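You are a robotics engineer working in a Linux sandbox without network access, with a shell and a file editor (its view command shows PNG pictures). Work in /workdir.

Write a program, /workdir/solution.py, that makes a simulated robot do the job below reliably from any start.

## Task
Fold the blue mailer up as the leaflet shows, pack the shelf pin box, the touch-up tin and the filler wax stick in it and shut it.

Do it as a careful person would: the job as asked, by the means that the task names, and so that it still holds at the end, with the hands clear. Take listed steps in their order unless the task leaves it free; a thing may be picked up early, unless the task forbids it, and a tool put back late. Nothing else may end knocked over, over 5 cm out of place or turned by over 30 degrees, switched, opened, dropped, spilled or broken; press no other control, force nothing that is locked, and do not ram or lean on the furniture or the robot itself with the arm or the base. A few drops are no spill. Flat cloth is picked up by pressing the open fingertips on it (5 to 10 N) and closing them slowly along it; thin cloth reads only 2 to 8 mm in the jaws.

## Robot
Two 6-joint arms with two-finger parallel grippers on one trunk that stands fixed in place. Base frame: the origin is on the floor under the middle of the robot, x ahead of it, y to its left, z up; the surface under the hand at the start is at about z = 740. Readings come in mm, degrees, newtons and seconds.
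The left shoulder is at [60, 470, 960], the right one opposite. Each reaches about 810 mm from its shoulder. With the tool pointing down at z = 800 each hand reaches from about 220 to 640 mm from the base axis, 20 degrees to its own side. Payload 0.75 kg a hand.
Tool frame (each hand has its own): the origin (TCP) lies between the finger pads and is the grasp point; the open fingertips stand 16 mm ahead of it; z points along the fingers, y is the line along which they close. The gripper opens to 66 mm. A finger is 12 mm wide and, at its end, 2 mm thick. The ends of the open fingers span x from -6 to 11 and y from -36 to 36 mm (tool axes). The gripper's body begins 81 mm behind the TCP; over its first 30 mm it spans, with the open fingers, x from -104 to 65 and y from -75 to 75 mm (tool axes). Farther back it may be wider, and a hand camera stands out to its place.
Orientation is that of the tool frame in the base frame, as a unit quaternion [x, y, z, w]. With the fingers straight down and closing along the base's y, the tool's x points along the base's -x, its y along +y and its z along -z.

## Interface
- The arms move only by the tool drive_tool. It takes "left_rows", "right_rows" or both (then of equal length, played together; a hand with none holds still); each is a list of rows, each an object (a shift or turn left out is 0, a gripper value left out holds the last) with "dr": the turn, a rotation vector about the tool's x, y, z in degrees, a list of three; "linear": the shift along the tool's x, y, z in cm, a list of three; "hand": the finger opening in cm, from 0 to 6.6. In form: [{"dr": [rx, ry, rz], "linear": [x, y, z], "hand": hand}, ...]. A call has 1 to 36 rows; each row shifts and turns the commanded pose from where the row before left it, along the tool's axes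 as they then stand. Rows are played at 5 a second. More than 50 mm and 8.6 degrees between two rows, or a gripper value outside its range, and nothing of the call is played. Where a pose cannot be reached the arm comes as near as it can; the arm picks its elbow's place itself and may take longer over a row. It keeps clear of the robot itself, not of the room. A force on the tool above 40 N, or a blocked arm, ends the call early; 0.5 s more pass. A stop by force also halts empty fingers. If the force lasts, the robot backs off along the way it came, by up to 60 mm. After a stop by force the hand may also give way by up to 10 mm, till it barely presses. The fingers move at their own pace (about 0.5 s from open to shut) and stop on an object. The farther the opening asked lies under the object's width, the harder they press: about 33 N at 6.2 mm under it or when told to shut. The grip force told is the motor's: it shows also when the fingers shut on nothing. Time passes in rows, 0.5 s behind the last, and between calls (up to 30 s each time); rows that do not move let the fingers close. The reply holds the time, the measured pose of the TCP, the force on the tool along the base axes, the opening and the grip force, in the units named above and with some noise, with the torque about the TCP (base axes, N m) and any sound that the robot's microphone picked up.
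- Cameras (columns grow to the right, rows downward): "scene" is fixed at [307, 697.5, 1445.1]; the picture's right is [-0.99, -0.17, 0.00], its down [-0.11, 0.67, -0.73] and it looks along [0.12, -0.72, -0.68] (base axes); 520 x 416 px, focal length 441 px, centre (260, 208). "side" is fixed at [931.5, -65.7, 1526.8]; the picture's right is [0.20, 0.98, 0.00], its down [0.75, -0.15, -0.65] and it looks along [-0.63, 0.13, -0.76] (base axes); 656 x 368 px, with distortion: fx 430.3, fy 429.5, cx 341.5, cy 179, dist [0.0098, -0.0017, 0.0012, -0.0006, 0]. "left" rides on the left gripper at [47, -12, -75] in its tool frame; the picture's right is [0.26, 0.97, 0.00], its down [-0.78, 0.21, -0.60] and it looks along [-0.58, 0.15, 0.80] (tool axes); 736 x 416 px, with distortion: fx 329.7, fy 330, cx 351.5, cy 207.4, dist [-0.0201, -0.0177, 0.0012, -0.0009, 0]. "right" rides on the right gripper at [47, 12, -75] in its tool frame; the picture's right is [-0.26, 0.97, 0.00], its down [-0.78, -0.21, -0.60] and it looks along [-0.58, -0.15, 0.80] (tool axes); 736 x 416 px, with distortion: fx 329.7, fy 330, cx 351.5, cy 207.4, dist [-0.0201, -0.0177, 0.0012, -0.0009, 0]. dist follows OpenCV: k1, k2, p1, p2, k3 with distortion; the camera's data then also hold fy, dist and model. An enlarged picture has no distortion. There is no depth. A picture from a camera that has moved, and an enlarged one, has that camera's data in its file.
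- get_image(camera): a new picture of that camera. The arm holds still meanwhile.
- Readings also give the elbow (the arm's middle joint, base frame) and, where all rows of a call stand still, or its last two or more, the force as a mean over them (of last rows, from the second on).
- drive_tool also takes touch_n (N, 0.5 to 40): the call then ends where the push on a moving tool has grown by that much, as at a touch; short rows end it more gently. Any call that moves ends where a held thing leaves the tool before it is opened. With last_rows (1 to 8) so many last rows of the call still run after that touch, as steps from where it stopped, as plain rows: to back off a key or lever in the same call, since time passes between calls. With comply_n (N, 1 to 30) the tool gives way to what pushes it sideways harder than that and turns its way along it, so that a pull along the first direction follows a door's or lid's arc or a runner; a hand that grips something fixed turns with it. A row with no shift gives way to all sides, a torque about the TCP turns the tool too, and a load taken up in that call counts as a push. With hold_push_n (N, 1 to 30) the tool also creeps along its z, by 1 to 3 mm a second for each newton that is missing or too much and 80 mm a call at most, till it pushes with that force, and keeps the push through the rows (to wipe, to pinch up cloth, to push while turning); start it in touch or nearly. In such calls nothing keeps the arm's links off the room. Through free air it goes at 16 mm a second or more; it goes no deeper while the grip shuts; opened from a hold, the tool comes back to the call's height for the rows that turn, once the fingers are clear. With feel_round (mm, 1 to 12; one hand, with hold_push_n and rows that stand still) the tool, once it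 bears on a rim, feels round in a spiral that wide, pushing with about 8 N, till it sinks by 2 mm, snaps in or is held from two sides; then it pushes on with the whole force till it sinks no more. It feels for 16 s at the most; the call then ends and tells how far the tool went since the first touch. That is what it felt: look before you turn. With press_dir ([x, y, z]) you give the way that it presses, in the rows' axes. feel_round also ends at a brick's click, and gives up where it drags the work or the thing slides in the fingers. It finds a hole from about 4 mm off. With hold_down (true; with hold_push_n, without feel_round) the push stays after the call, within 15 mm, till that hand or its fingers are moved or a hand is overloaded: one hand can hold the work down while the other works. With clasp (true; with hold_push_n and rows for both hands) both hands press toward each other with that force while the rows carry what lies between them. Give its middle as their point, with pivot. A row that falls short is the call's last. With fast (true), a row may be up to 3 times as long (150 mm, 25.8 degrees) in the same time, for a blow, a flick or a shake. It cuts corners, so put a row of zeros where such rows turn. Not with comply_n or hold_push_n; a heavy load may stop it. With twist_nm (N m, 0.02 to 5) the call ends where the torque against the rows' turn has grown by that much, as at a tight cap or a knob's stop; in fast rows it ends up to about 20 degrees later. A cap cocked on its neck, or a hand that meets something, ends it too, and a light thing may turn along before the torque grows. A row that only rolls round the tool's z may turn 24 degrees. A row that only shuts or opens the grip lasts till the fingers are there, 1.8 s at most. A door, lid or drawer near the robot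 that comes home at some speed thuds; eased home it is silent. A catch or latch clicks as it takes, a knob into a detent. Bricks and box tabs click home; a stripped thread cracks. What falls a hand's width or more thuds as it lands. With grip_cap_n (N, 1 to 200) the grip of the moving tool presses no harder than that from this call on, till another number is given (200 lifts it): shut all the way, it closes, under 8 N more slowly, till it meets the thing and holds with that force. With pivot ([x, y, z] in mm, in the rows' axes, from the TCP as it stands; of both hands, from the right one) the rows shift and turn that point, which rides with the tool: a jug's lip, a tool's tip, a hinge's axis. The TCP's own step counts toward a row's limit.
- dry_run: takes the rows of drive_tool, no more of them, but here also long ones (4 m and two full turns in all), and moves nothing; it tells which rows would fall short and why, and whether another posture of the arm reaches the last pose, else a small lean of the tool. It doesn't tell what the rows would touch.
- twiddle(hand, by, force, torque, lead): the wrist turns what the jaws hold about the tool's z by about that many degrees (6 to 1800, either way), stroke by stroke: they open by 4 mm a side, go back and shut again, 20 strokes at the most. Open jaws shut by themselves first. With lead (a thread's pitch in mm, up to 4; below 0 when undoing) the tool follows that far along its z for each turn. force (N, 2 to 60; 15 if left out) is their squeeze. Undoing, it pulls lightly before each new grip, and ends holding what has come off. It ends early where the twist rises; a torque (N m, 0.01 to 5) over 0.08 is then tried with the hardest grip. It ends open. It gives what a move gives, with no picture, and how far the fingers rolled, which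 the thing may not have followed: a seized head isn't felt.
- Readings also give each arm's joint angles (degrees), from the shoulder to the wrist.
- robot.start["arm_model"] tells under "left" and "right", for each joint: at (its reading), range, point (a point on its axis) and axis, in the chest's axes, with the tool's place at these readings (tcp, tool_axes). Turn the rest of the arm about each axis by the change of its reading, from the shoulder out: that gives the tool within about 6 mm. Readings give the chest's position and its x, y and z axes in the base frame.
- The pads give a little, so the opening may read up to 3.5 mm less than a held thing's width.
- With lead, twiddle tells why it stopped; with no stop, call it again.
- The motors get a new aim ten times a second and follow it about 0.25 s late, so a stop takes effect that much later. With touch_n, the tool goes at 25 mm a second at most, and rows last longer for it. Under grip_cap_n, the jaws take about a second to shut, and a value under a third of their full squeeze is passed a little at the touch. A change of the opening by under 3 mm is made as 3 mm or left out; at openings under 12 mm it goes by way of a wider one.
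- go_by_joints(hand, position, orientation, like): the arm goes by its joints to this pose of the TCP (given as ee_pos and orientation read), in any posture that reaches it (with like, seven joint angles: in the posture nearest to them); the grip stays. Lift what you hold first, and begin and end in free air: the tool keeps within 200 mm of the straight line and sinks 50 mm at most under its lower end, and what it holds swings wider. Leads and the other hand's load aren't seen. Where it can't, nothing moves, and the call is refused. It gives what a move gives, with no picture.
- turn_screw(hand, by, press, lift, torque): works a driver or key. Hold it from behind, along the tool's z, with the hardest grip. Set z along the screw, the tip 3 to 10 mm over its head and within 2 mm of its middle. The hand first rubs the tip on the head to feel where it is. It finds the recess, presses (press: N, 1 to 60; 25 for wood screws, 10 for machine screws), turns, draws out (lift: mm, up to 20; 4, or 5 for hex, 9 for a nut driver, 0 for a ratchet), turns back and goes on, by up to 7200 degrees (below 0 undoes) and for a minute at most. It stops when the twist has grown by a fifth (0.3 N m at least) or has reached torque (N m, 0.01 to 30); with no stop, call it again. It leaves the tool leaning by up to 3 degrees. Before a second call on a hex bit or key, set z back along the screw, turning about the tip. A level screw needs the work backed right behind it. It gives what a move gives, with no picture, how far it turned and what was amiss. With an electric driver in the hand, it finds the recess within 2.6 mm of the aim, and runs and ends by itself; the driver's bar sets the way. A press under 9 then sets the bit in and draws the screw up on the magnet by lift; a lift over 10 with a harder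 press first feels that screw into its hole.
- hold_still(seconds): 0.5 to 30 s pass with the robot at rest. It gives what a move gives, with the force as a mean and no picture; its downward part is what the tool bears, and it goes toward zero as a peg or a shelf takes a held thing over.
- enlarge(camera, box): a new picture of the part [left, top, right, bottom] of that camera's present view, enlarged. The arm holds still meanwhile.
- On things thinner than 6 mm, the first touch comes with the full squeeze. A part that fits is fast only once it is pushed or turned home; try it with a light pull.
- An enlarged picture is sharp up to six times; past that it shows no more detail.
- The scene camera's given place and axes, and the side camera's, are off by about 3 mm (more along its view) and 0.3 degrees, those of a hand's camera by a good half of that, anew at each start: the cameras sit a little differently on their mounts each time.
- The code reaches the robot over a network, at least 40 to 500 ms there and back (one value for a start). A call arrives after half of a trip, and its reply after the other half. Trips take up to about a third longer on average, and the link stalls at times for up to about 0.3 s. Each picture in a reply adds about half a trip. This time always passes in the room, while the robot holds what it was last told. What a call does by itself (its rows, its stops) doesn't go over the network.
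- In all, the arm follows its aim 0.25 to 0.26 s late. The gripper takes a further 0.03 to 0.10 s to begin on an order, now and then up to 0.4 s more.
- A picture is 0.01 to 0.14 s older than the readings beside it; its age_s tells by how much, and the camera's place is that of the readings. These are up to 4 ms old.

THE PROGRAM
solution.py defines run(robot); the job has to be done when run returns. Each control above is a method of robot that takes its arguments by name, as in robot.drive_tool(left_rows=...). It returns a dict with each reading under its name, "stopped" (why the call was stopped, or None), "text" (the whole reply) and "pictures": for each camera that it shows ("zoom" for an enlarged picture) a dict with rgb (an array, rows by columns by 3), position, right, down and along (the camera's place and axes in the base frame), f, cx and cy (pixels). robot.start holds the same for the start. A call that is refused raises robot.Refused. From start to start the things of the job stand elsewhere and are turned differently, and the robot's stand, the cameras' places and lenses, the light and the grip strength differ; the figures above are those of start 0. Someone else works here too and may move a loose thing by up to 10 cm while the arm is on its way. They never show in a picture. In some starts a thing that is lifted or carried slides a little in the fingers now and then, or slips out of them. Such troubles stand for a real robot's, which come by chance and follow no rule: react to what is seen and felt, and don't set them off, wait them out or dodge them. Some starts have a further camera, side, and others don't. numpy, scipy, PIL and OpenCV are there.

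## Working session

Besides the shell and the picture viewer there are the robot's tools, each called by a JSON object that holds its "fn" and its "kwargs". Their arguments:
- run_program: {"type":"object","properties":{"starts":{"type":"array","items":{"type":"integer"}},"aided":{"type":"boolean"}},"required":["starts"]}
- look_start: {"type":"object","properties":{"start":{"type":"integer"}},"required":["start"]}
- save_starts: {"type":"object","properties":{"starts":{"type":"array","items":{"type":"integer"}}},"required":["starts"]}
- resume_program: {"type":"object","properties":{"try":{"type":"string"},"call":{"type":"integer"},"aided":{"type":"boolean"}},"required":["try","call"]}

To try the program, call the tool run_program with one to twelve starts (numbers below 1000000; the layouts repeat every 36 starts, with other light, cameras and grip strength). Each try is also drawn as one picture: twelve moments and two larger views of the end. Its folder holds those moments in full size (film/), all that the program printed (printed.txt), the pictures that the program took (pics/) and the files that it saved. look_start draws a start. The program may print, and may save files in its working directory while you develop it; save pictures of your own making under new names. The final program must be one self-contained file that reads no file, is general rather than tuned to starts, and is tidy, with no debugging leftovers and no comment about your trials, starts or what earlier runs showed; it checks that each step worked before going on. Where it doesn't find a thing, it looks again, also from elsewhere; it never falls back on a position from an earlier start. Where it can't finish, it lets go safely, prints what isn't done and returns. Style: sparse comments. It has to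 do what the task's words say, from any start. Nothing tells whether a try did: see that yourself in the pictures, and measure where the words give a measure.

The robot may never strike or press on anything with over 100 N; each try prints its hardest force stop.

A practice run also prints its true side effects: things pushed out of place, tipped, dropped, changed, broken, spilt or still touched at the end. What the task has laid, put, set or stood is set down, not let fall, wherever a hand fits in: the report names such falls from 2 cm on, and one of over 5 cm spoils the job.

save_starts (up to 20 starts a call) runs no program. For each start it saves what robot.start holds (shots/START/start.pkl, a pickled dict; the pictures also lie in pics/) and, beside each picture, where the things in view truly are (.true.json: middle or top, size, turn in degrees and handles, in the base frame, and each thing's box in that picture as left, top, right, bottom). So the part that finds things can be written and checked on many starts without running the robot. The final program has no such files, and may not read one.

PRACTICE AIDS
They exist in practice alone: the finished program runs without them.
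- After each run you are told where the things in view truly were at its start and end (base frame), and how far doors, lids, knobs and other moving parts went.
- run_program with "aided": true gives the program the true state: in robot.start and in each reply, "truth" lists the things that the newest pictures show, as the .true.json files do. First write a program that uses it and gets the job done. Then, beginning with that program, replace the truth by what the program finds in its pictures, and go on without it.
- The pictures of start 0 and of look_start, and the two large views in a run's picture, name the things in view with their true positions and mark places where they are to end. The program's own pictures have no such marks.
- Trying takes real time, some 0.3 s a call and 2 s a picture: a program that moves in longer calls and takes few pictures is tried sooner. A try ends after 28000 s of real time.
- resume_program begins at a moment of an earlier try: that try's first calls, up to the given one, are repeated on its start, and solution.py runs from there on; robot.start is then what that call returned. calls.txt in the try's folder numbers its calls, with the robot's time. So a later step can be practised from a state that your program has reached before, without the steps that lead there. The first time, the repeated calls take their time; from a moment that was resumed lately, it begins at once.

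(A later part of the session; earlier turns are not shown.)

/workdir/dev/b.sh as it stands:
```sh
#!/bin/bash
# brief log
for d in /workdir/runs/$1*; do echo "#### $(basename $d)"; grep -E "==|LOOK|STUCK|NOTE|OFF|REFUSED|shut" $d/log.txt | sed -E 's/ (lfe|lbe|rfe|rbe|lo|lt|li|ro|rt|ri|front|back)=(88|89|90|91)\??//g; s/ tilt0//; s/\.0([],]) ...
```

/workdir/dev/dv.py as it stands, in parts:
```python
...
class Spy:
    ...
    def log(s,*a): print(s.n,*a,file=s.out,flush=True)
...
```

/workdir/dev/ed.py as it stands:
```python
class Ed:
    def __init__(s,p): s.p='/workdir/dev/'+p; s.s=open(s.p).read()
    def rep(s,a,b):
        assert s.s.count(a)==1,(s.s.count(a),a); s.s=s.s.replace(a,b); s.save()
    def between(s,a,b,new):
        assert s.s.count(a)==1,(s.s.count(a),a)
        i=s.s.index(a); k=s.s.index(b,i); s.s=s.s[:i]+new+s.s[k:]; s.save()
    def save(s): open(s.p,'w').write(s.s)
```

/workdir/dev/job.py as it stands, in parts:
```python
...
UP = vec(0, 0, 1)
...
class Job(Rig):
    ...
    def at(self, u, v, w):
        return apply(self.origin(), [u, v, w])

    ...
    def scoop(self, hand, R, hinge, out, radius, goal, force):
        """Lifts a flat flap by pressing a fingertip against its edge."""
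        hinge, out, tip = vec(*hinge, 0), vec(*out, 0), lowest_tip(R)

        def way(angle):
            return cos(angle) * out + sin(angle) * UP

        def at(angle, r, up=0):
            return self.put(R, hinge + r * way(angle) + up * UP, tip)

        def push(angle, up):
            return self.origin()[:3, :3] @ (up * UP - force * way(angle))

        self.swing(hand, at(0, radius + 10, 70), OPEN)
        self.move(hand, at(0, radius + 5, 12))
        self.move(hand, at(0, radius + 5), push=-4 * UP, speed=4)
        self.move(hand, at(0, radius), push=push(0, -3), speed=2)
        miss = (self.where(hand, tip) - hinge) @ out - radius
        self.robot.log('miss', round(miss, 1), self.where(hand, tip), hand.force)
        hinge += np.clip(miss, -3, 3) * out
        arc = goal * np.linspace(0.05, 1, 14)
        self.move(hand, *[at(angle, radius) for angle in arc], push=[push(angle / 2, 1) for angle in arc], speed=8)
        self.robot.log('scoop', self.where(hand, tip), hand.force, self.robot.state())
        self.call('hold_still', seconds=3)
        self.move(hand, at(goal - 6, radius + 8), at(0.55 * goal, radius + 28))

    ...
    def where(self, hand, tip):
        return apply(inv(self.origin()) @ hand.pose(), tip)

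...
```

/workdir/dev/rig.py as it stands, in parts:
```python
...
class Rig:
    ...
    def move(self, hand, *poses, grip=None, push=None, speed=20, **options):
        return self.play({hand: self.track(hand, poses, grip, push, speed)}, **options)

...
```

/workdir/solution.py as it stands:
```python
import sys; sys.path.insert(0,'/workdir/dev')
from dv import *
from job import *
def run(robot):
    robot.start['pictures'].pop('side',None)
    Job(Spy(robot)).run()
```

{"fn": "run_program", "kwargs": {"starts": [44,48,52,55,65], "aided": true}}

```text
start 44: the program ran to its end; ended at 1385 s after 534 calls; force stops 0; side effects: none; picture: runs/072_start44/film.png
truly, at the start (base frame, mm): blue mailer middle [370.0, 100.0, 741.0], turned -116.0 degrees; shelf pin box middle [270.0, 325.0, 749.0], turned -105.0 degrees; blue mailer inside top [373.0, 98.0, 743.0], turned -116.0 degrees; touch-up tin middle [527.0, 359.0, 749.0], turned -64.0 degrees; filler wax stick middle [539.0, -261.0, 748.0], turned 15.0 degrees; blue mailer right wall top middle [301.0, -42.0, 741.0], turned to 0.0 degrees (shut 90.0, open 0.0); blue mailer right outer wall middle [316.0, -12.0, 741.0], turned to -0.0 degrees (shut 90.0, open 0.0); blue mailer right inner wall middle [286.0, -72.0, 741.0], turned to 0.0 degrees (shut 90.0, open 0.0); blue mailer right front ear middle [245.0, 34.0, 741.0], turned to -0.0 degrees (shut 90.0, open 0.0); blue mailer left inner wall middle [453.0, 272.0, 741.0], turned to 0.0 degrees (shut 90.0, open 0.0); blue mailer left front ear middle [344.0, 238.0, 741.0], turned to -0.0 degrees (shut 90.0, open 0.0); blue mailer left wall top middle [439.0, 242.0, 741.0], turned to 0.0 degrees (shut 90.0, open 0.0); blue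 mailer right back ear middle [395.0, -39.0, 741.0], turned to 0.0 degrees (shut 90.0, open 0.0); blue mailer left outer wall middle [424.0, 211.0, 741.0], turned to -0.0 degrees (shut 90.0, open 0.0); blue mailer front wall middle [294.0, 136.0, 741.0], turned to 0.0 degrees (shut 90.0, open 0.0); blue mailer back wall middle [446.0, 63.0, 741.0], turned to -0.0 degrees (shut 90.0, open 0.0)
truly, at the end (base frame, mm): blue mailer middle [347.0, 4.0, 741.0], turned -89.0 degrees; shelf pin box middle [349.0, 40.0, 752.0], turned -179.0 degrees; blue mailer inside top [351.0, 4.0, 743.0], turned -89.0 degrees; touch-up tin middle [348.0, -46.0, 752.0], turned -138.0 degrees; filler wax stick middle [356.0, -3.0, 751.0], turned -179.0 degrees; blue mailer left wall top middle [346.0, 94.0, 803.0], turned to 88.8 degrees (shut 90.0, open 0.0); blue mailer right wall top middle [349.0, -86.0, 802.0], turned to 93.7 degrees (shut 90.0, open 0.0); blue mailer left front ear middle [315.0, 94.0, 771.0], turned to 89.5 degrees (shut 90.0, open 0.0); blue mailer left outer wall middle [346.0, 98.0, 772.0], turned to 89.5 degrees (shut 90.0, open 0.0); blue mailer right front ear middle [319.0, -86.0, 771.0], turned to 89.6 degrees (shut 90.0, open 0.0); blue mailer left lid wing middle [347.0, 86.0, 778.0], turned to 90.7 degrees (shut 90.0, open 0.0); blue mailer right outer wall middle [349.0, -89.0, 772.0], turned to 89.6 degrees (shut 90.0, open 0.0); blue mailer left inner wall middle [346.0, 91.0, 773.0], turned to 90.5 degrees (shut 90.0, open 0.0); blue mailer right lid wing middle [350.0, -76.0, 778.0], turned to 94.2 degrees (shut 90.0, open 0.0); blue mailer right inner wall middle [349.0, -82.0, 772.0], turned to 85.7 degrees (shut 90.0, open 0.0); blue mailer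 left back ear middle [375.0, 95.0, 770.0], turned to 89.5 degrees (shut 90.0, open 0.0)
truly, parts that move: blue mailer right wall top turns from 90 (shut) to 0 (open) degrees: 0 at the start, 0 to 99 on the way, 93.7 at the end; blue mailer right outer wall turns from 90 (shut) to 0 (open) degrees: -0 at the start, -0 to 90.4 on the way, 89.6 at the end; blue mailer right inner wall turns from 90 (shut) to 0 (open) degrees: 0 at the start, -0.7 to 108.2 on the way, 85.7 at the end; blue mailer right front ear turns from 90 (shut) to 0 (open) degrees: -0 at the start, -54.4 to 164.6 on the way, 89.6 at the end; blue mailer left inner wall turns from 90 (shut) to 0 (open) degrees: 0 at the start, 0 to 108.5 on the way, 90.5 at the end; blue mailer left front ear turns from 90 (shut) to 0 (open) degrees: -0 at the start, -54.4 to 148.1 on the way, 89.5 at the end; blue mailer left wall top turns from 90 (shut) to 0 (open) degrees: 0 at the start, 0 to 98.1 on the way, 88.8 at the end; blue mailer right back ear turns from 90 (shut) to 0 (open) degrees: 0 at the start, -51.3 to 142.8 on the way, 89.5 at the end

start 48: the program ran to its end; ended at 883 s after 356 calls; force stops 0; side effects: none; picture: runs/072_start48/film.png
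truly, at the start (base frame, mm): blue mailer middle [352.0, 4.0, 741.0], turned -52.0 degrees; shelf pin box middle [446.0, 296.0, 749.0], turned -82.0 degrees; blue mailer inside top [355.0, 7.0, 743.0], turned -52.0 degrees; touch-up tin middle [593.0, 373.0, 749.0], turned -77.0 degrees; filler wax stick middle [609.0, -150.0, 748.0], turned -34.0 degrees; blue mailer right front ear middle [357.0, -137.0, 741.0], turned to -0.0 degrees (shut 90.0, open 0.0); blue mailer front wall middle [286.0, -48.0, 741.0], turned to 0.0 degrees (shut 90.0, open 0.0); blue mailer right outer wall middle [429.0, -93.0, 741.0], turned to -0.0 degrees (shut 90.0, open 0.0); blue mailer right wall top middle [450.0, -120.0, 741.0], turned to 0.0 degrees (shut 90.0, open 0.0); blue mailer right inner wall middle [470.0, -146.0, 741.0], turned to 0.0 degrees (shut 90.0, open 0.0); blue mailer right back ear middle [488.0, -34.0, 741.0], turned to 0.0 degrees (shut 90.0, open 0.0); blue mailer back wall middle [419.0, 56.0, 741.0], turned to -0.0 degrees (shut 90.0, open 0.0); blue mailer left front ear middle [217.0, 42.0, 741.0], turned to -0.0 degrees (shut 90.0, open 0.0); blue mailer left lid wing middle [420.0, 190.0, 741.0], turned to 0.0 degrees (shut 90.0, open 0.0); blue mailer left outer wall middle [276.0, 102.0, 741.0], turned to -0.0 degrees (shut 90.0, open 0.0); blue mailer left back ear middle [347.0, 145.0, 741.0], turned to 0.0 degrees (shut 90.0, open 0.0)
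truly, at the end (base frame, mm): blue mailer middle [365.0, 2.0, 741.0], turned -89.0 degrees; shelf pin box middle [431.0, 422.0, 749.0], turned -80.0 degrees; blue mailer inside top [369.0, 2.0, 743.0], turned -89.0 degrees; touch-up tin middle [593.0, 373.0, 749.0], turned -77.0 degrees; filler wax stick middle [428.0, -412.0, 748.0], turned -33.0 degrees; blue mailer right lid wing middle [467.0, -100.0, 833.0], turned to 0.1 degrees (shut 90.0, open 0.0); blue mailer left lid wing middle [460.0, 107.0, 838.0], turned to 15.7 degrees (shut 90.0, open 0.0); blue mailer right inner wall middle [368.0, -189.0, 742.0], turned to -0.0 degrees (shut 90.0, open 0.0); blue mailer right front ear middle [337.0, -85.0, 770.0], turned to 99.0 degrees (shut 90.0, open 0.0); blue mailer right wall top middle [368.0, -156.0, 742.0], turned to 0.2 degrees (shut 90.0, open 0.0); blue mailer left inner wall middle [361.0, 193.0, 742.0], turned to -0.0 degrees (shut 90.0, open 0.0); blue mailer right back ear middle [399.0, -90.0, 772.0], turned to 84.2 degrees (shut 90.0, open 0.0); blue mailer left front ear middle [334.0, 91.0, 770.0], turned to 90.8 degrees (shut 90.0, open 0.0); blue mailer right outer wall middle [367.0, -122.0, 742.0], turned to 0.0 degrees (shut 90.0, open 0.0); blue mailer left wall top middle [362.0, 160.0, 742.0], turned to 0.0 degrees (shut 90.0, open 0.0); blue mailer left back ear middle [395.0, 93.0, 772.0], turned to 88.8 degrees (shut 90.0, open 0.0)
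truly, parts that move: blue mailer right front ear turns from 90 (shut) to 0 (open) degrees: -0 at the start, -52.5 to 165.4 on the way, 99 at the end; blue mailer front wall turns from 90 (shut) to 0 (open) degrees: 0 at the start, 0 to 153.1 on the way, 91.9 at the end; blue mailer right outer wall turns from 90 (shut) to 0 (open) degrees: -0 at the start, -0 to 0.1 on the way, 0 at the end; blue mailer right wall top turns from 90 (shut) to 0 (open) degrees: 0 at the start, 0 to 0.2 on the way, 0.2 at the end; blue mailer right inner wall turns from 90 (shut) to 0 (open) degrees: 0 at the start, -0.1 to 0 on the way, -0 at the end; blue mailer right back ear turns from 90 (shut) to 0 (open) degrees: 0 at the start, -35.9 to 141.5 on the way, 84.2 at the end; blue mailer back wall turns from 90 (shut) to 0 (open) degrees: -0 at the start, -0 to 156.5 on the way, 86.4 at the end; blue mailer left front ear turns from 90 (shut) to 0 (open) degrees: -0 at the start, -52.5 to 152.2 on the way, 90.8 at the end
Not done: locking the left side wall, locking the right side wall, bending the tuck, bending the right wing, bending the left wing, packing the shelf pin box, packing the touch-up tin, packing the filler wax stick, shutting the lid

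start 52: the program ran to its end; ended at 1430 s after 561 calls; force stops 0; side effects: none; picture: runs/072_start52/film.png
truly, at the start (base frame, mm): blue mailer middle [398.0, 55.0, 741.0], turned -51.0 degrees; shelf pin box middle [318.0, 363.0, 749.0], turned -62.0 degrees; blue mailer inside top [401.0, 57.0, 743.0], turned -51.0 degrees; touch-up tin middle [419.0, 353.0, 749.0], turned -70.0 degrees; filler wax stick middle [556.0, -203.0, 748.0], turned -35.0 degrees; blue mailer right front ear middle [405.0, -86.0, 741.0], turned to -0.0 degrees (shut 90.0, open 0.0); blue mailer front wall middle [333.0, 2.0, 741.0], turned to 0.0 degrees (shut 90.0, open 0.0); blue mailer right outer wall middle [476.0, -41.0, 741.0], turned to -0.0 degrees (shut 90.0, open 0.0); blue mailer left lid wing middle [463.0, 242.0, 741.0], turned to 0.0 degrees (shut 90.0, open 0.0); blue mailer right wall top middle [498.0, -68.0, 741.0], turned to 0.0 degrees (shut 90.0, open 0.0); blue mailer left back ear middle [391.0, 195.0, 741.0], turned to 0.0 degrees (shut 90.0, open 0.0); blue mailer right inner wall middle [519.0, -94.0, 741.0], turned to 0.0 degrees (shut 90.0, open 0.0); blue mailer left front ear middle [262.0, 91.0, 741.0], turned to -0.0 degrees (shut 90.0, open 0.0); blue mailer left inner wall middle [278.0, 203.0, 741.0], turned to 0.0 degrees (shut 90.0, open 0.0); blue mailer left wall top middle [299.0, 177.0, 741.0], turned to 0.0 degrees (shut 90.0, open 0.0); blue mailer right back ear middle [534.0, 19.0, 741.0], turned to 0.0 degrees (shut 90.0, open 0.0)
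truly, at the end (base frame, mm): blue mailer middle [345.0, 3.0, 741.0], turned -89.0 degrees; shelf pin box middle [347.0, 40.0, 752.0], turned -178.0 degrees; blue mailer inside top [349.0, 3.0, 743.0], turned -89.0 degrees; touch-up tin middle [345.0, -48.0, 752.0], turned -162.0 degrees; filler wax stick middle [351.0, -1.0, 751.0], turned 1.0 degrees; blue mailer right wall top middle [346.0, -87.0, 802.0], turned to 93.6 degrees (shut 90.0, open 0.0); blue mailer left wall top middle [343.0, 93.0, 802.0], turned to 92.7 degrees (shut 90.0, open 0.0); blue mailer right front ear middle [316.0, -88.0, 771.0], turned to 89.7 degrees (shut 90.0, open 0.0); blue mailer right outer wall middle [346.0, -91.0, 772.0], turned to 89.6 degrees (shut 90.0, open 0.0); blue mailer right lid wing middle [347.0, -78.0, 778.0], turned to 93.3 degrees (shut 90.0, open 0.0); blue mailer right inner wall middle [346.0, -84.0, 772.0], turned to 85.7 degrees (shut 90.0, open 0.0); blue mailer left front ear middle [313.0, 92.0, 771.0], turned to 89.5 degrees (shut 90.0, open 0.0); blue mailer left outer wall middle [343.0, 96.0, 772.0], turned to 89.6 degrees (shut 90.0, open 0.0); blue mailer left lid wing middle [344.0, 83.0, 778.0], turned to 93.7 degrees (shut 90.0, open 0.0); blue mailer left inner wall middle [343.0, 89.0, 772.0], turned to 86.6 degrees (shut 90.0, open 0.0); blue mailer right back ear middle [376.0, -87.0, 770.0], turned to 89.5 degrees (shut 90.0, open 0.0)
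truly, parts that move: blue mailer right front ear turns from 90 (shut) to 0 (open) degrees: -0 at the start, -63.9 to 167.4 on the way, 89.7 at the end; blue mailer front wall turns from 90 (shut) to 0 (open) degrees: 0 at the start, 0 to 156.5 on the way, 89.2 at the end; blue mailer right outer wall turns from 90 (shut) to 0 (open) degrees: -0 at the start, -0 to 90.4 on the way, 89.6 at the end; blue mailer left lid wing turns from 90 (shut) to 0 (open) degrees: 0 at the start, 0 to 156.9 on the way, 93.7 at the end; blue mailer right wall top turns from 90 (shut) to 0 (open) degrees: 0 at the start, 0 to 99.1 on the way, 93.6 at the end; blue mailer left back ear turns from 90 (shut) to 0 (open) degrees: 0 at the start, -70.4 to 142.5 on the way, 89.5 at the end; blue mailer right inner wall turns from 90 (shut) to 0 (open) degrees: 0 at the start, -0.1 to 108.5 on the way, 85.7 at the end; blue mailer left front ear turns from 90 (shut) to 0 (open) degrees: -0 at the start, -63.9 to 161 on the way, 89.5 at the end

start 55: the program ran to its end; ended at 1612 s after 609 calls; force stops 2, the hardest at 40 N; side effects: none; picture: runs/072_start55/film.png
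truly, at the start (base frame, mm): blue mailer middle [272.0, 123.0, 741.0], turned -94.0 degrees; shelf pin box middle [387.0, 381.0, 749.0], turned -117.0 degrees; blue mailer inside top [276.0, 122.0, 743.0], turned -94.0 degrees; touch-up tin middle [576.0, 311.0, 749.0], turned -118.0 degrees; filler wax stick middle [462.0, -163.0, 748.0], turned -2.0 degrees; blue mailer right back ear middle [346.0, 3.0, 741.0], turned to 0.0 degrees (shut 90.0, open 0.0); blue mailer right lid wing middle [432.0, 6.0, 741.0], turned to 0.0 degrees (shut 90.0, open 0.0); blue mailer right outer wall middle [263.0, -1.0, 741.0], turned to -0.0 degrees (shut 90.0, open 0.0); blue mailer right wall top middle [260.0, -35.0, 741.0], turned to 0.0 degrees (shut 90.0, open 0.0); blue mailer right inner wall middle [258.0, -68.0, 741.0], turned to 0.0 degrees (shut 90.0, open 0.0); blue mailer back wall middle [357.0, 116.0, 741.0], turned to -0.0 degrees (shut 90.0, open 0.0); blue mailer lid middle [439.0, 110.0, 741.0], turned to -0.0 degrees (shut 90.0, open 0.0); blue mailer right front ear middle [181.0, 16.0, 741.0], turned to -0.0 degrees (shut 90.0, open 0.0); blue mailer tuck flap middle [518.0, 104.0, 741.0], turned to -0.0 degrees (shut 90.0, open 0.0); blue mailer front wall middle [188.0, 129.0, 741.0], turned to -0.0 degrees (shut 90.0, open 0.0); blue mailer left back ear middle [364.0, 230.0, 741.0], turned to 0.0 degrees (shut 90.0, open 0.0)
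truly, at the end (base frame, mm): blue mailer middle [369.0, -11.0, 741.0], turned -89.0 degrees; shelf pin box middle [371.0, 25.0, 752.0], turned -177.0 degrees; blue mailer inside top [373.0, -10.0, 743.0], turned -89.0 degrees; touch-up tin middle [373.0, -60.0, 752.0], turned 171.0 degrees; filler wax stick middle [379.0, -15.0, 751.0], turned 2.0 degrees; blue mailer right wall top middle [371.0, -101.0, 802.0], turned to 93.6 degrees (shut 90.0, open 0.0); blue mailer left wall top middle [367.0, 80.0, 802.0], turned to 93.7 degrees (shut 90.0, open 0.0); blue mailer right front ear middle [341.0, -101.0, 771.0], turned to 89.7 degrees (shut 90.0, open 0.0); blue mailer left front ear middle [336.0, 79.0, 771.0], turned to 89.5 degrees (shut 90.0, open 0.0); blue mailer right outer wall middle [371.0, -104.0, 772.0], turned to 89.6 degrees (shut 90.0, open 0.0); blue mailer left outer wall middle [367.0, 83.0, 772.0], turned to 89.6 degrees (shut 90.0, open 0.0); blue mailer right lid wing middle [372.0, -91.0, 778.0], turned to 94.1 degrees (shut 90.0, open 0.0); blue mailer left lid wing middle [368.0, 72.0, 778.0], turned to 89.0 degrees (shut 90.0, open 0.0); blue mailer right inner wall middle [371.0, -97.0, 772.0], turned to 85.7 degrees (shut 90.0, open 0.0); blue mailer left inner wall middle [367.0, 76.0, 772.0], turned to 85.6 degrees (shut 90.0, open 0.0); blue mailer left back ear middle [396.0, 80.0, 770.0], turned to 89.5 degrees (shut 90.0, open 0.0)
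truly, parts that move: blue mailer right back ear turns from 90 (shut) to 0 (open) degrees: 0 at the start, -30.5 to 144 on the way, 89.5 at the end; blue mailer right lid wing turns from 90 (shut) to 0 (open) degrees: 0 at the start, 0 to 158.6 on the way, 94.1 at the end; blue mailer right outer wall turns from 90 (shut) to 0 (open) degrees: -0 at the start, -0 to 90.5 on the way, 89.6 at the end; blue mailer right wall top turns from 90 (shut) to 0 (open) degrees: 0 at the start, 0 to 99.1 on the way, 93.6 at the end; blue mailer right inner wall turns from 90 (shut) to 0 (open) degrees: 0 at the start, 0 to 109.6 on the way, 85.7 at the end; blue mailer back wall turns from 90 (shut) to 0 (open) degrees: -0 at the start, -0.2 to 158.3 on the way, 91 at the end; blue mailer lid turns from 90 (shut) to 0 (open) degrees: -0 at the start, -93.7 to 91.5 on the way, 91.5 at the end; blue mailer right front ear turns from 90 (shut) to 0 (open) degrees: -0 at the start, -62.8 to 164.6 on the way, 89.7 at the end
Not done: shutting the lid

start 65: the program ran to its end; ended at 1631 s after 590 calls; force stops 0; side effects: none; picture: runs/072_start65/film.png
truly, at the start (base frame, mm): blue mailer middle [357.0, 127.0, 741.0], turned -125.0 degrees; shelf pin box middle [322.0, 366.0, 749.0], turned -71.0 degrees; blue mailer inside top [361.0, 124.0, 743.0], turned -125.0 degrees; touch-up tin middle [533.0, 412.0, 749.0], turned -114.0 degrees; filler wax stick middle [531.0, -241.0, 748.0], turned -38.0 degrees; blue mailer right outer wall middle [286.0, 25.0, 741.0], turned to -0.0 degrees (shut 90.0, open 0.0); blue mailer right wall top middle [267.0, -3.0, 741.0], turned to 0.0 degrees (shut 90.0, open 0.0); blue mailer right inner wall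 middle [248.0, -30.0, 741.0], turned to 0.0 degrees (shut 90.0, open 0.0); blue mailer right back ear middle [361.0, -14.0, 741.0], turned to 0.0 degrees (shut 90.0, open 0.0); blue mailer right front ear middle [224.0, 81.0, 741.0], turned to -0.0 degrees (shut 90.0, open 0.0); blue mailer back wall middle [427.0, 78.0, 741.0], turned to -0.0 degrees (shut 90.0, open 0.0); blue mailer front wall middle [288.0, 175.0, 741.0], turned to 0.0 degrees (shut 90.0, open 0.0); blue mailer right lid wing middle [435.0, -55.0, 741.0], turned to 0.0 degrees (shut 90.0, open 0.0); blue mailer lid middle [495.0, 31.0, 741.0], turned to -0.0 degrees (shut 90.0, open 0.0); blue mailer left front ear middle [354.0, 267.0, 741.0], turned to -0.0 degrees (shut 90.0, open 0.0); blue mailer left outer wall middle [428.0, 228.0, 741.0], turned to -0.0 degrees (shut 90.0, open 0.0)
truly, at the end (base frame, mm): blue mailer middle [353.0, 13.0, 741.0], turned -89.0 degrees; shelf pin box middle [355.0, 50.0, 752.0], turned -179.0 degrees; blue mailer inside top [357.0, 13.0, 743.0], turned -89.0 degrees; touch-up tin middle [353.0, -38.0, 752.0], turned 166.0 degrees; filler wax stick middle [361.0, 8.0, 751.0], turned 1.0 degrees; blue mailer left wall top middle [351.0, 103.0, 803.0], turned to 90.4 degrees (shut 90.0, open 0.0); blue mailer right wall top middle [355.0, -77.0, 802.0], turned to 93.7 degrees (shut 90.0, open 0.0); blue mailer left front ear middle [320.0, 102.0, 771.0], turned to 89.5 degrees (shut 90.0, open 0.0); blue mailer left outer wall middle [351.0, 106.0, 772.0], turned to 89.5 degrees (shut 90.0, open 0.0); blue mailer left lid wing middle [352.0, 94.0, 778.0], turned to 91.5 degrees (shut 90.0, open 0.0); blue mailer left inner wall middle [351.0, 99.0, 772.0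], turned to 89.0 degrees (shut 90.0, open 0.0); blue mailer right front ear middle [325.0, -78.0, 771.0], turned to 89.8 degrees (shut 90.0, open 0.0); blue mailer right outer wall middle [356.0, -81.0, 772.0], turned to 89.6 degrees (shut 90.0, open 0.0); blue mailer left back ear middle [381.0, 104.0, 770.0], turned to 89.5 degrees (shut 90.0, open 0.0); blue mailer right lid wing middle [356.0, -67.0, 778.0], turned to 94.5 degrees (shut 90.0, open 0.0); blue mailer right inner wall middle [355.0, -74.0, 772.0], turned to 85.7 degrees (shut 90.0, open 0.0)
truly, parts that move: blue mailer right outer wall turns from 90 (shut) to 0 (open) degrees: -0 at the start, -0 to 90.5 on the way, 89.6 at the end; blue mailer right wall top turns from 90 (shut) to 0 (open) degrees: 0 at the start, 0 to 99.2 on the way, 93.7 at the end; blue mailer right inner wall turns from 90 (shut) to 0 (open) degrees: 0 at the start, 0 to 108.4 on the way, 85.7 at the end; blue mailer right back ear turns from 90 (shut) to 0 (open) degrees: 0 at the start, -42.1 to 142.5 on the way, 89.5 at the end; blue mailer right front ear turns from 90 (shut) to 0 (open) degrees: -0 at the start, -57.9 to 166 on the way, 89.8 at the end; blue mailer back wall turns from 90 (shut) to 0 (open) degrees: -0 at the start, -0 to 157.1 on the way, 91.2 at the end; blue mailer front wall turns from 90 (shut) to 0 (open) degrees: 0 at the start, 0 to 154.7 on the way, 89.2 at the end; blue mailer right lid wing turns from 90 (shut) to 0 (open) degrees: 0 at the start, 0 to 158.1 on the way, 94.5 at the end
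```

```bash
cd /workdir; dev/b.sh 072_start48 120 | tail -5 | cut -c1-1500;  dev/b.sh 072_start55 120 | tail -4 | cut -c1-1800; for s in 44 52 55 65; do echo "## $s"; grep -E "STUCK|OFF|REFUSED" runs/072_start$s/log.txt | cut -c1-150; grep -E "==" runs/072_start$s/log.txt | awk '{printf "%s ",$1}'; echo; grep LOOK runs/072_start$s/log.txt | grep -o "err.*" | sed 's/err//; s/ \+/ /g; s/!r[ti]:[0-9]*//g' | tr '\n' ' '; echo; done
```

```text
176 == folding up the back wall|192 LOOK v27 [362.4 -2.2 1.2] 0.94 back=-1 lid=1 lw=24 |204 LOOK v28 [362.9 -4.4 1. ] 0.90 back=45 lid=-0 lw=25 |229 LOOK v29 [354.9 -3. 1.2] 0.86 back=87 lid=-49 lbe=-30 lw=15 rbe=-30 
229 == folding in the left ears|248 LOOK v30 [354.6 -3.6 1.2] 0.88 front=77 back=78 !li:-0 !ri:-0
248 == folding in the right ears|267 LOOK v31 [358.2 0. 3.5] 0.88 front=77 back=73 rfe=100 rbe=84 !li:-0 !ri:-0
267 == locking the left side wall|281 LOOK v32 [359.9 -0.4 0.9] 0.87 !li:0 !ri:-0|302 LOOK v33 [359.8 -0. 1. ] 0.81 front=84 back=87 !li:0 !ri:-0|315 LOOK v34 [360.2 -0.6 0.8] 0.82 lo=-1 lt=9 li=-8 !front:92 !ri:-0|320 LOOK v35 [359.9 0.3 0.9] 0.82 !lt:0 !li:-0 !ri:-0|333 LOOK v36 [360.5 0. 0.7] 0.83 lo=-2 lt=9 li=-7 !front:92 !ri:-0|338 LOOK v37 [360.3 0.5 0.9] 0.81 !lt:0 !li:-0 !ri:-0|351 LOOK v38 [360.4 -0. 0.7] 0.83 lo=-1 lt=5 li=-4 !front:92 !ri:-0|356 LOOK v39 [360.2 1. 0.9] 0.82 !lt:0 !ri:-0|
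Not done: locking the left side wall, locking the right side wall, bending the tuck, bending the right wing, bending the left wing, packing the shelf pin box, packing the touch-up tin, packing the fil
479 == packing the touch-up tin|497 LOOK v51 [355. 2. 0.] 0.76 !rt:94 !ri:86
499 == packing the filler wax stick|518 LOOK v56 [355. 2.5 -0. ] 0.77 !rt:94 !ri:86
520 == shutting the lid|535 shut [-25.1 22.8 60.2] [ 0.4 1.8 14.2] T 349,4,1 rw=95|541 LOOK v58 [346.3 6.3 0.9] 0.68 lid=80 tuck=93 lw=92 rw=90 !rw:95 !rt:94 !ri:86|544  stopped in row 1 (left hand): the force on the tool passed its limit at 40 N (the readings are from after the stop)|546 STUCK stopped in row 1 (left hand): the force on the tool passed its limit at 40 N (the readings are from after the |552 LOOK v59 [351. -1.9 0.6] 0.68 !rw:95 !rt:94 !ri:86|557  stopped in row 1 (left hand): the force on the tool passed its limit at 40 N (the readings are from after the stop)|559 STUCK stopped in row 1 (left hand): the force on the tool passed its limit at 40 N (the readings are from after the |565 LOOK v60 [360.2 -19.4 -0.5] 0.66 !rw:94 !rt:94 !ri:86|574 LOOK v61 [363.3 -10.1 -1.1] 0.68 !rw:94 !rt:94 !ri:86|583 LOOK v62 [365.2 -10.4 0.2] 0.72 !li:86 !rw:94 !rt:94 !ri:86|592 LOOK v63 [365.7 -10. 0.9] 0.72 !li:86 !rw:94 !rt:94 !ri:86|601 LOOK v64 [366.8 -8.3 1.4] 0.71 !lt:94 !li:86 !rw:94 !rt:94 !ri:86|604 shut [-25.4 20.8 59.8] [ 0.1 1. 14.4] T 369,-11,1 lt=94 li=86|609 LOOK v65 [366.7 -8.7 1.4] 0.71 lid=80 tuck=92 lw=92 rw=92 !lt:94 !li:86 !rt:94 !ri:86|
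Not done: shutting the lid
## 44
0 48 83 139 192 211 230 295 378 395 419 443 463 483 513 
 [ 3.3 -2.4 -0.1]   [ 3.8 -2.5 -0.1]   [ 3.4 -1.6 0.1]   [ 4.1 -2. 0.3]   [ 3.8 -2.2 0.2]   [ 3.4 -2.5 -0.2]   [ 4.1 -2.5 -0.5]   [ 4.3 -3. -0.6]   [ 3.4 -2.1 -0.4]   [ 3.8 -1.6 -0.5]   [ 3.5 -2.6 -0.3]   [ 3.4 -2.8 -0.3]   [ 4.4 -2.4 -0.5]   [ 4.1 -2.7 -0.5]   [ 3.6 -1.5 -0.3]   [ 3.5 -2.8 -0.2]   [ 4.3 -1.3 0.1]   [ 4. -2.6 0.2]   [ 4.1 -0.8 -0.1]   [ 3.9 -2.4 0. ] !rfe:90   [ 3.4 -1.7 0.1]   [3.5 0.2 0.1]   [ 4.5 -2.4 0.2]   [ 4.2 -3.5 0.3]   [ 4.3 -2. 0. ]   [ 4.4 -1.7 0.1]   [ 3.7 -2.5 -0.1]   [ 4.4 -2.2 -0.1]   [ 4.6 -2.5 -0.1]   [ 4.6 -1.6 -0.1] !lw:91 !rw:94   
## 52
0 52 120 175 228 247 266 348 401 418 442 466 495 519 540 
 [ 4.7 -1.4 -0.2]   [ 4.7 -1.3 -0.2]   [ 4.4 -1.6 -0. ]   [ 4.4 -1.3 -0. ]   [ 4. -1.6 -0. ]   [ 4.3 -1. -0.2]   [ 3.7 -1.1 -0.4]   [ 4.3 -2.5 -0.6]   [ 4.6 -1.4 -0.3]   [ 4.2 -0.6 -0.3]   [ 4.4 -0.9 0.1]   [ 3.9 -0.7 0. ] !li:-0  [ 4.6 -1.6 0. ] !li:-0  [ 4.7 -1.5 -0.2]   [ 3.8 -1.7 0.1] !lbe:90 !lt:95 !li:86  [ 4.8 -1.6 -0.1] !lt:95 !li:86 -0  [ 5.1 -0.5 -0.1] !lt:94 !li:86  [ 4.3 -1.6 -0.4] !lt:94 !li:86 !rfe:90 !rbe:90   [ 4.4 -1.4 -0.3] !lt:94    [ 4.5 0.1 -0.1] !lt:94 !li:86    [ 4.6 -0.9 -0.6] !lt:94 !li:86    [ 4.7 -3.5 -0.2] !lt:94 !li:86    [ 4.8 -1.6 -0.4] !lt:94 !li:86    [ 4.5 -0.9 -0.2]    [ 4.3 -1.1 -0.2]    [ 4.4 -1. -0.3]    [ 4.4 -0.9 -0.3]    [ 4.4 -1.1 -0.1] !lw:94 !rw:93   
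## 55
546 STUCK stopped in row 1 (left hand): the force on the tool passed its limit at 40 N (the readings are from after the stop); the commanded pose is n
559 STUCK stopped in row 1 (left hand): the force on the tool passed its limit at 40 N (the readings are from after the stop); the commanded pose is n
0 54 111 163 215 234 267 350 394 411 435 459 479 499 520 
 [-2.7 1.6 -0.4]   [-2.7 1.7 -0.4]   [-2.4 1.7 -0.3]   [-2.8 1.9 0.5]   [-3. 1.3 0.4]   [-2.2 1.2 0.1]   [-2.7 2.2 -0.1]   [-1.6 1.3 -0.2]   [-2.3 1.6 0.1]   [-3. 2.3 -0.1]   [-2.1 2. 0.3]   [-2.5 1.2 -0.2]   [-2.3 1.8 -0.2]   [-1.2 1.5 0.6]   [-2.5 1.9 0.5]   [-2. 1.8 0.4]   [-2.3 2. 0.2] !lbe:90 !lt:90  [-3.1 2.6 0.4]   [-1.9 1.7 -0.1] !rfe:90 !rbe:90   [-2.9 1.5 -0.1]    [-2.3 3.1 -0.3]    [-2.5 1.9 -0.2]    [-1.3 0.6 0.2]    [-2.1 1.8 0. ]    [-2.1 2.3 0. ]    [-2. 2. 0.]    [-2. 1.5 -0. ]    [-2.7 2.3 -0.1] !rw:95    [-2. 2.1 -0.4] !rw:95    [-2.8 2.6 0.5] !rw:94    [-1.7 1.9 -0.1] !rw:94    [-1.8 1.6 0.2] !li:86 !rw:94    [-2.3 2. -0.1] !li:86 !rw:94    [-2.2 1.7 0.4] !lt:94 !li:86 !rw:94    [-2.3 2.3 0.4] !lt:94 !li:86   
## 65
0 51 86 140 192 286 305 387 434 460 484 508 528 548 569 
 [-3.6 -4.5 0.1]   [-3.5 -4.5 0.1]   [-3.8 -3.7 -0.4]   [-4. -4.5 0.4]   [-3.7 -4.1 0.2]   [-3.3 -3.7 0.1]   [-3.6 -4. -0.4]   [-3.4 -4.7 -0.4]   [-3.4 -3.9 -0.4]   [-3.2 -4.4 -0.1] -0  [-3.9 -4.3 0.2]   [-3.2 -4.5 -0.3]   [-3.4 -4.6 0.3]   [-4. -4.4 -0.3] -0  [-3.9 -4.3 -0.3] -0  [-4. -4.2 0.2] -0  [-3. -4.5 -0. ] -0  [-3.2 -3.8 -0. ] -0  [-3.3 -4.5 -0.2] -0  [-4.1 -4.7 -0. ] !lt:91 -0  [-3.6 -3. 0.5]   [-4.1 -3.7 0.4] !rfe:90    [-3.3 -3.8 -0.5]    [-4. -3.3 -0.4]    [-3.6 -1.5 0.5]   [-3.1 -3.4 -0.4]    [-2.7 -5.2 -0.2]    [-3.8 -4. -0.3]    [-3.8 -4.1 -0.3]    [-3.7 -4.2 0.4]    [-3.7 -4.3 0.4]    [-3.3 -3.6 0.5] !rw:94   
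```

```bash
cd /workdir; grep -E "^[0-9]+ (left|right|fit) " runs/072_start48/log.txt | cut -c1-80; for r in 072_start48 072_start44 072_start52 072_start55 072_start65 070_start43 070_start45 070_start46; do echo "# $r"; grep -E "miss|scoop" runs/$r/log.txt | sed -E 's/T [-0-9,]+ //; s/(front|back|lid|[lr][fb]e|tuck)=[-0-9]+ ?//g; s/ +/ /g' | paste - - | cut -c1-170; done
```

```text
7 fit [347.6   3.2 740.   37.9] 0.93 445 T 352,4,38 
28 left [ 9 10  9  9  9 10  9  9]
45 right [10 10  9 10 10 10 10]
# 072_start48
183 miss -2.6 [171.5 131.7 -1.5] [-12.6 19.2 6.6]	184 scoop [165. 92.1 53.2] [-4.9 3.7 -0.3] lw=25
309 miss -8.3 [ -4.3 212.4 2.2] [-4.8 3. 1.7]	310 scoop [ -0.9 192.3 57.8] [-0.4 1.2 -5.3] 
327 miss -8.2 [ -3.1 212.5 3.4] [-4.8 3.7 1.3]	328 scoop [ -1.4 191.2 57.8] [-0.8 0.8 -5. ] 
345 miss -12.3 [ -2.2 208.4 3.6] [-4.3 3.5 1.3]	346 scoop [ -3. 189.2 58.5] [-0.9 1.4 -5.4] 
# 072_start44
146 miss -2.4 [172.8 131.9 -1.1] [-12.2 19.5 6.3]	147 scoop [166.4 91.8 52.7] [-10.7 7.2 0.8] lw=24
258 miss -1.8 [ -1. 218.9 -1.5] [-6.1 11.4 2.7]	259 scoop [ 0.1 197.4 53.6] [-1.2 4.4 -4.1] lo=6 lt=29 li=15 
302 miss -2.1 [ -4. -218.6 0.1] [ -6.2 -12. 2.4]	303 scoop [ -3. -192.7 57. ] [ 0. -1.2 -4.1] 
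320 miss -1.9 [ -4.4 -218.8 0.2] [ -6.8 -13.3 1.9]	321 scoop [ -3.4 -191.1 57.3] [-0.9 -0.7 -4.1] ri=2
338 miss -2.1 [ -5.5 -218.6 -0.2] [ -7.3 -16.8 3. ]	339 scoop [ -2.4 -191.5 56.9] [ 0.2 -4. -2.6] ro=8 rt=18 ri=30
# 072_start52
182 miss -0.7 [174.5 133.6 0.4] [-5.9 16.5 9.5]	183 scoop [166.9 93.7 52.7] [-8.7 6.1 0.2] lw=25
308 miss 0.1 [ 0.2 220.8 -0.6] [-8.9 14.5 10.1]	309 scoop [ 0.7 198.6 51.6] [-1.6 3.7 -3. ] lo=3 lt=16 li=33 
364 miss -0.6 [ -2.9 -220.1 0.4] [ -5.9 -12.5 1.3]	365 scoop [ -2.8 -199.7 52.1] [-1.5 -3.3 -3.6] lt=94 li=86 ro=4 rt=17 ri=28
# 072_start55
170 miss 1.0 [172.8 135.3 -0.3] [-11.1 19.5 7.7]	171 scoop [160.1 97.2 39.2] [-10.3 7.3 1. ] lw=24
295 miss -0.1 [ -4.5 220.6 -0.1] [-6.6 10. 3.6]	296 scoop [ -2.8 197.9 56.3] [-0.5 1.3 -4.8] 
313 miss 0.3 [ -2.9 221. -0.4] [-7. 13.2 4.6]	314 scoop [ -1.9 199.8 55.8] [ 0. 2.5 -3.2] lo=7 lt=28 li=15 
357 miss -1.4 [ -0.9 -219.3 -0.7] [ -5.6 -12. 6.6]	358 scoop [ -0.2 -195.6 53.9] [-1.2 -3.2 -2. ] ro=5 rt=24 ri=25
# 072_start65
147 miss -1.2 [172.8 133.1 -0.7] [-13.4 20.1 6.8]	148 scoop [163.8 92.2 50. ] [-8. 5.4 1.1] lw=26
347 miss -0.9 [ -2.7 219.8 -1.1] [-7.9 15.8 12.7]	348 scoop [ -1.6 195.7 52.5] [-0.6 2.4 -3. ] lo=4 lt=15 li=36 
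394 miss -0.3 [ -1.7 -220.4 -0.2] [ -9.6 -15. 5.2]	395 scoop [ 0.9 -197.3 55.1] [-0.7 -4.6 -4.2] ro=7 rt=20 ri=24
# 070_start43
174 miss 0.3 [175.4 134.6 -0. ] [-11.6 21.2 7.1]	175 scoop [161.3 95.7 39.9] [-10.8 7.1 1.8] lw=23
358 miss 0.6 [ -3.4 221.3 -0.1] [-5.8 12.3 4.9]	359 scoop [ -1.9 197.4 53.4] [ 0.9 -0.2 -3.8] 
378 miss 0.3 [ -3.1 221. -0.3] [-8.5 16.2 8. ]	379 scoop [ -2.2 198.5 53.5] [ 0.1 3.7 -3.3] lo=5 lt=30 li=16 
424 miss -1.2 [ -1.1 -219.5 0.5] [ -7.3 -15.4 8.6]	425 scoop [ -0.7 -195.6 54. ] [-0.8 -3.6 -4. ] ro=4 rt=15 ri=35
# 070_start45
124 miss -1.0 [174.8 133.3 -1.6] [-12.6 23. 6.8]	125 scoop [175.9 105.5 45. ] [-7.7 12. 8.9] lw=63
240 miss -0.5 [ 0.2 220.2 -2.1] [-7. 13.4 8.1]	241 scoop [ -0. 198.9 48.7] [-0.6 4.1 -2.7] lo=2 lt=29 li=19 
299 miss -1.1 [ -3.4 -219.6 0.6] [ -7.3 -12.6 6.4]	300 scoop [ -2.4 -199.2 53.4] [-1.2 -4.8 -3. ] lt=88 ro=4 rt=28 ri=15
# 070_start46
168 miss -1.3 [173.2 133. -0.1] [-11.9 19.8 9.4]	169 scoop [165.3 93.6 50.5] [-8.7 5.4 -0.7] lw=26
285 miss -1.1 [ -0.5 219.6 -0.8] [-8.2 13.6 6.2]	286 scoop [ 0.9 198.1 52.6] [-0.1 4.1 -3.2] lo=5 lt=28 li=17 
333 miss -0.6 [ -0.4 -220.1 0.4] [ -6.8 -14. 7.6]	334 scoop [ 0.8 -198.2 53.9] [ 0. -4.8 -3.1] ro=5 rt=30 ri=15
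```

```bash
cd /workdir; cat dev/res.sh; cat > /tmp/e.py <<'E'
import sys; sys.path.insert(0,'/workdir/dev')
from ed import Ed
e=Ed('job.py')
e.rep("""        self.move(hand, at(0, radius + 5, 12))
        self.move(hand, at(0, radius + 5), push=-4 * UP, speed=4)
""","""        self.move(hand, at(0, radius + 5, 12))
        self.robot.log('over', self.where(hand, tip) - hinge - (radius + 5) * out, hand.force)
        self.move(hand, at(0, radius + 5), push=-4 * UP, speed=4)
        self.robot.log('landed', self.where(hand, tip) - hinge - (radius + 5) * out, hand.force)
""")
E
python3 /tmp/e.py; dev/res.sh 072_start48 302 "h=j.left; print(h.play.round(2), j.right.play.round(2), h.errors.round(1)); j.hold_box(j.right); j.crack_side(h,8); return"; cat solution.py; grep -E "^30[2-9]|^2[789][0-9]" runs/072_start48/log.txt | cut -c1-130
```

```text
#!/bin/bash
# dev/res.sh runs/xxx/sNNN.st [python lines before run]
cat > /workdir/solution.py <<F
import sys; sys.path.insert(0,'/workdir/dev')
from dv import *
from job import *
def run(robot):
    spy=Spy(robot); j=spy.load('$(ls /workdir/runs/$1*/s$2.st)',Job)
    $3
    j.run()
F
import sys; sys.path.insert(0,'/workdir/dev')
from dv import *
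from job import *
def run(robot):
    spy=Spy(robot); j=spy.load('/workdir/runs/072_start48/s302.st',Job)
    h=j.left; print(h.play.round(2), j.right.play.round(2), h.errors.round(1)); j.hold_box(j.right); j.crack_side(h,8); return
    j.run()
281 LOOK v32 [359.9  -0.4   0.9] 0.87  err [-4.1 -1.4 -0.1] !li:0 !ri:-0
287 on ear [-32.1  88.7  45.2] 3.6 [1.4 1.  3.1] T 364,1,1 front=77 back=73 lfe=92 rfe=99 rbe=84
288 drawn [-16.8  89.4  36.1] 3.9 [-6.3  7.3  5.9] T 364,1,1 front=92 back=73 rfe=99 rbe=84
293 on ear [30.7 91.6 45. ] 3.1 [-0.2 -0.3  3. ] T 364,1,1 back=73 lbe=88 lw=16 rfe=99 rbe=84
294 drawn [15.3 90.1 34.3] 3.4 [0.4 0.7 4. ] T 364,1,1 lw=16 rfe=99 rbe=84
302 LOOK v33 [359.8  -0.    1. ] 0.81 front=84 back=87 lfe=88 lbe=88 err [-4.2 -1.  -0. ] !li:0 !ri:-0
309 miss -8.3 [ -4.3 212.4   2.2] [-4.8  3.   1.7]
```

{"fn": "resume_program", "kwargs": {"try": "072_start48", "call": 302, "aided": true}}

```text
start 48: the program ran to its end; ended at 783 s after 10 calls; force stops 0; side effects: sp box is still touched; picture: runs/073_start48/film.png
truly, at the start (base frame, mm): blue mailer middle [352.0, 4.0, 741.0], turned -52.0 degrees; shelf pin box middle [446.0, 296.0, 749.0], turned -82.0 degrees; blue mailer inside top [355.0, 7.0, 743.0], turned -52.0 degrees; touch-up tin middle [593.0, 373.0, 749.0], turned -77.0 degrees; filler wax stick middle [609.0, -150.0, 748.0], turned -34.0 degrees; blue mailer right front ear middle [357.0, -137.0, 741.0], turned to -0.0 degrees (shut 90.0, open 0.0); blue mailer front wall middle [286.0, -48.0, 741.0], turned to 0.0 degrees (shut 90.0, open 0.0); blue mailer right outer wall middle [429.0, -93.0, 741.0], turned to -0.0 degrees (shut 90.0, open 0.0); blue mailer right wall top middle [450.0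, -120.0, 741.0], turned to 0.0 degrees (shut 90.0, open 0.0); blue mailer right inner wall middle [470.0, -146.0, 741.0], turned to 0.0 degrees (shut 90.0, open 0.0); blue mailer right back ear middle [488.0, -34.0, 741.0], turned to 0.0 degrees (shut 90.0, open 0.0); blue mailer back wall middle [419.0, 56.0, 741.0], turned to -0.0 degrees (shut 90.0, open 0.0); blue mailer left front ear middle [217.0, 42.0, 741.0], turned to -0.0 degrees (shut 90.0, open 0.0); blue mailer left lid wing middle [420.0, 190.0, 741.0], turned to 0.0 degrees (shut 90.0, open 0.0); blue mailer left outer wall middle [276.0, 102.0, 741.0], turned to -0.0 degrees (shut 90.0, open 0.0); blue mailer left back ear middle [347.0, 145.0, 741.0], turned to 0.0 degrees (shut 90.0, open 0.0)
truly, at the end (base frame, mm): blue mailer middle [365.0, 2.0, 741.0], turned -89.0 degrees; shelf pin box middle [431.0, 422.0, 749.0], turned -80.0 degrees; blue mailer inside top [369.0, 2.0, 743.0], turned -89.0 degrees; touch-up tin middle [593.0, 373.0, 749.0], turned -77.0 degrees; filler wax stick middle [428.0, -412.0, 748.0], turned -33.0 degrees; blue mailer right front ear middle [337.0, -85.0, 770.0], turned to 99.0 degrees (shut 90.0, open 0.0); blue mailer right back ear middle [399.0, -90.0, 772.0], turned to 84.2 degrees (shut 90.0, open 0.0); blue mailer left inner wall middle [361.0, 193.0, 743.0], turned to 1.1 degrees (shut 90.0, open 0.0); blue mailer front wall middle [312.0, 1.0, 772.0], turned to 91.9 degrees (shut 90.0, open 0.0); blue mailer back wall middle [421.0, 3.0, 772.0], turned to 86.6 degrees (shut 90.0, open 0.0); blue mailer right outer wall middle [367.0, -122.0, 742.0], turned to 0.0 degrees (shut 90.0, open 0.0); blue mailer left wall top middle [362.0, 160.0, 742.0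], turned to 1.1 degrees (shut 90.0, open 0.0); blue mailer left outer wall middle [362.0, 126.0, 741.0], turned to -0.0 degrees (shut 90.0, open 0.0); blue mailer right wall top middle [368.0, -156.0, 742.0], turned to 0.2 degrees (shut 90.0, open 0.0); blue mailer left back ear middle [395.0, 93.0, 772.0], turned to 88.8 degrees (shut 90.0, open 0.0); blue mailer left front ear middle [334.0, 91.0, 770.0], turned to 90.8 degrees (shut 90.0, open 0.0)
truly, parts that move: blue mailer right front ear turns from 90 (shut) to 0 (open) degrees: -0 at the start, -52.5 to 165.4 on the way, 99 at the end; blue mailer front wall turns from 90 (shut) to 0 (open) degrees: 0 at the start, 0 to 153.1 on the way, 91.9 at the end; blue mailer right outer wall turns from 90 (shut) to 0 (open) degrees: -0 at the start, -0 to 0.1 on the way, 0 at the end; blue mailer right wall top turns from 90 (shut) to 0 (open) degrees: 0 at the start, 0 to 0.2 on the way, 0.2 at the end; blue mailer right inner wall turns from 90 (shut) to 0 (open) degrees: 0 at the start, -0.1 to 0 on the way, -0 at the end; blue mailer right back ear turns from 90 (shut) to 0 (open) degrees: 0 at the start, -35.9 to 141.5 on the way, 84.2 at the end; blue mailer back wall turns from 90 (shut) to 0 (open) degrees: -0 at the start, -0 to 156.5 on the way, 86.6 at the end; blue mailer left front ear turns from 90 (shut) to 0 (open) degrees: -0 at the start, -52.5 to 152.2 on the way, 90.8 at the end
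[[0.3 1.2 0.6 0.3 0.2 0.2]
 [0.  0.2 0.1 0.3 0.4 0. ]] [[ 0.1  1.   0.6  0.2  0.3 -0.1]
 [ 0.   0.2  0.1  0.4  0.4  0. ]] [ 1.4 -0.4  0.4 -4.   2.9 -3.4  9.7 -3.5 -2.6  0.   0.  -0.  -0.6 -0.7 -0.2  0.  -0.   0. ]
```

```bash
cd /workdir; cat runs/073_start48/log.txt | cut -c1-150; grep -E "set |down " runs/072_start48/log.txt | cut -c1-100
```

```text
307 over [-1.3 -0.5 14.9] [ 1.4 -1.4  3.3]
308 landed [-4.4  1.4 -1.5] [ 1.5 -0.5  3.4]
309 miss -0.2 [ -3.8 220.5   0.2] [-6.3 14.   1.6]
310 scoop [ -1.2 195.2  57.1] [-0.7 -0.3 -5.8] T 365,2,1 back=87 rfe=99 rbe=84
69 down [0.5 2.1 8. ] [-5.8  4.2 16.6]
90 down [ 0.3  2.  -0.3] [ 2.9 -0.7  2.3]
95 set [-0.9  0.9 -1.6] [ 0.9 -0.3  2.8] 43.4
107 down [-2.1 -1.6 -3.5] [-8.5 -5.4  6.7]
112 set [-1.3  2.  -2.3] [0.9 1.1 2.5] 19.8
```

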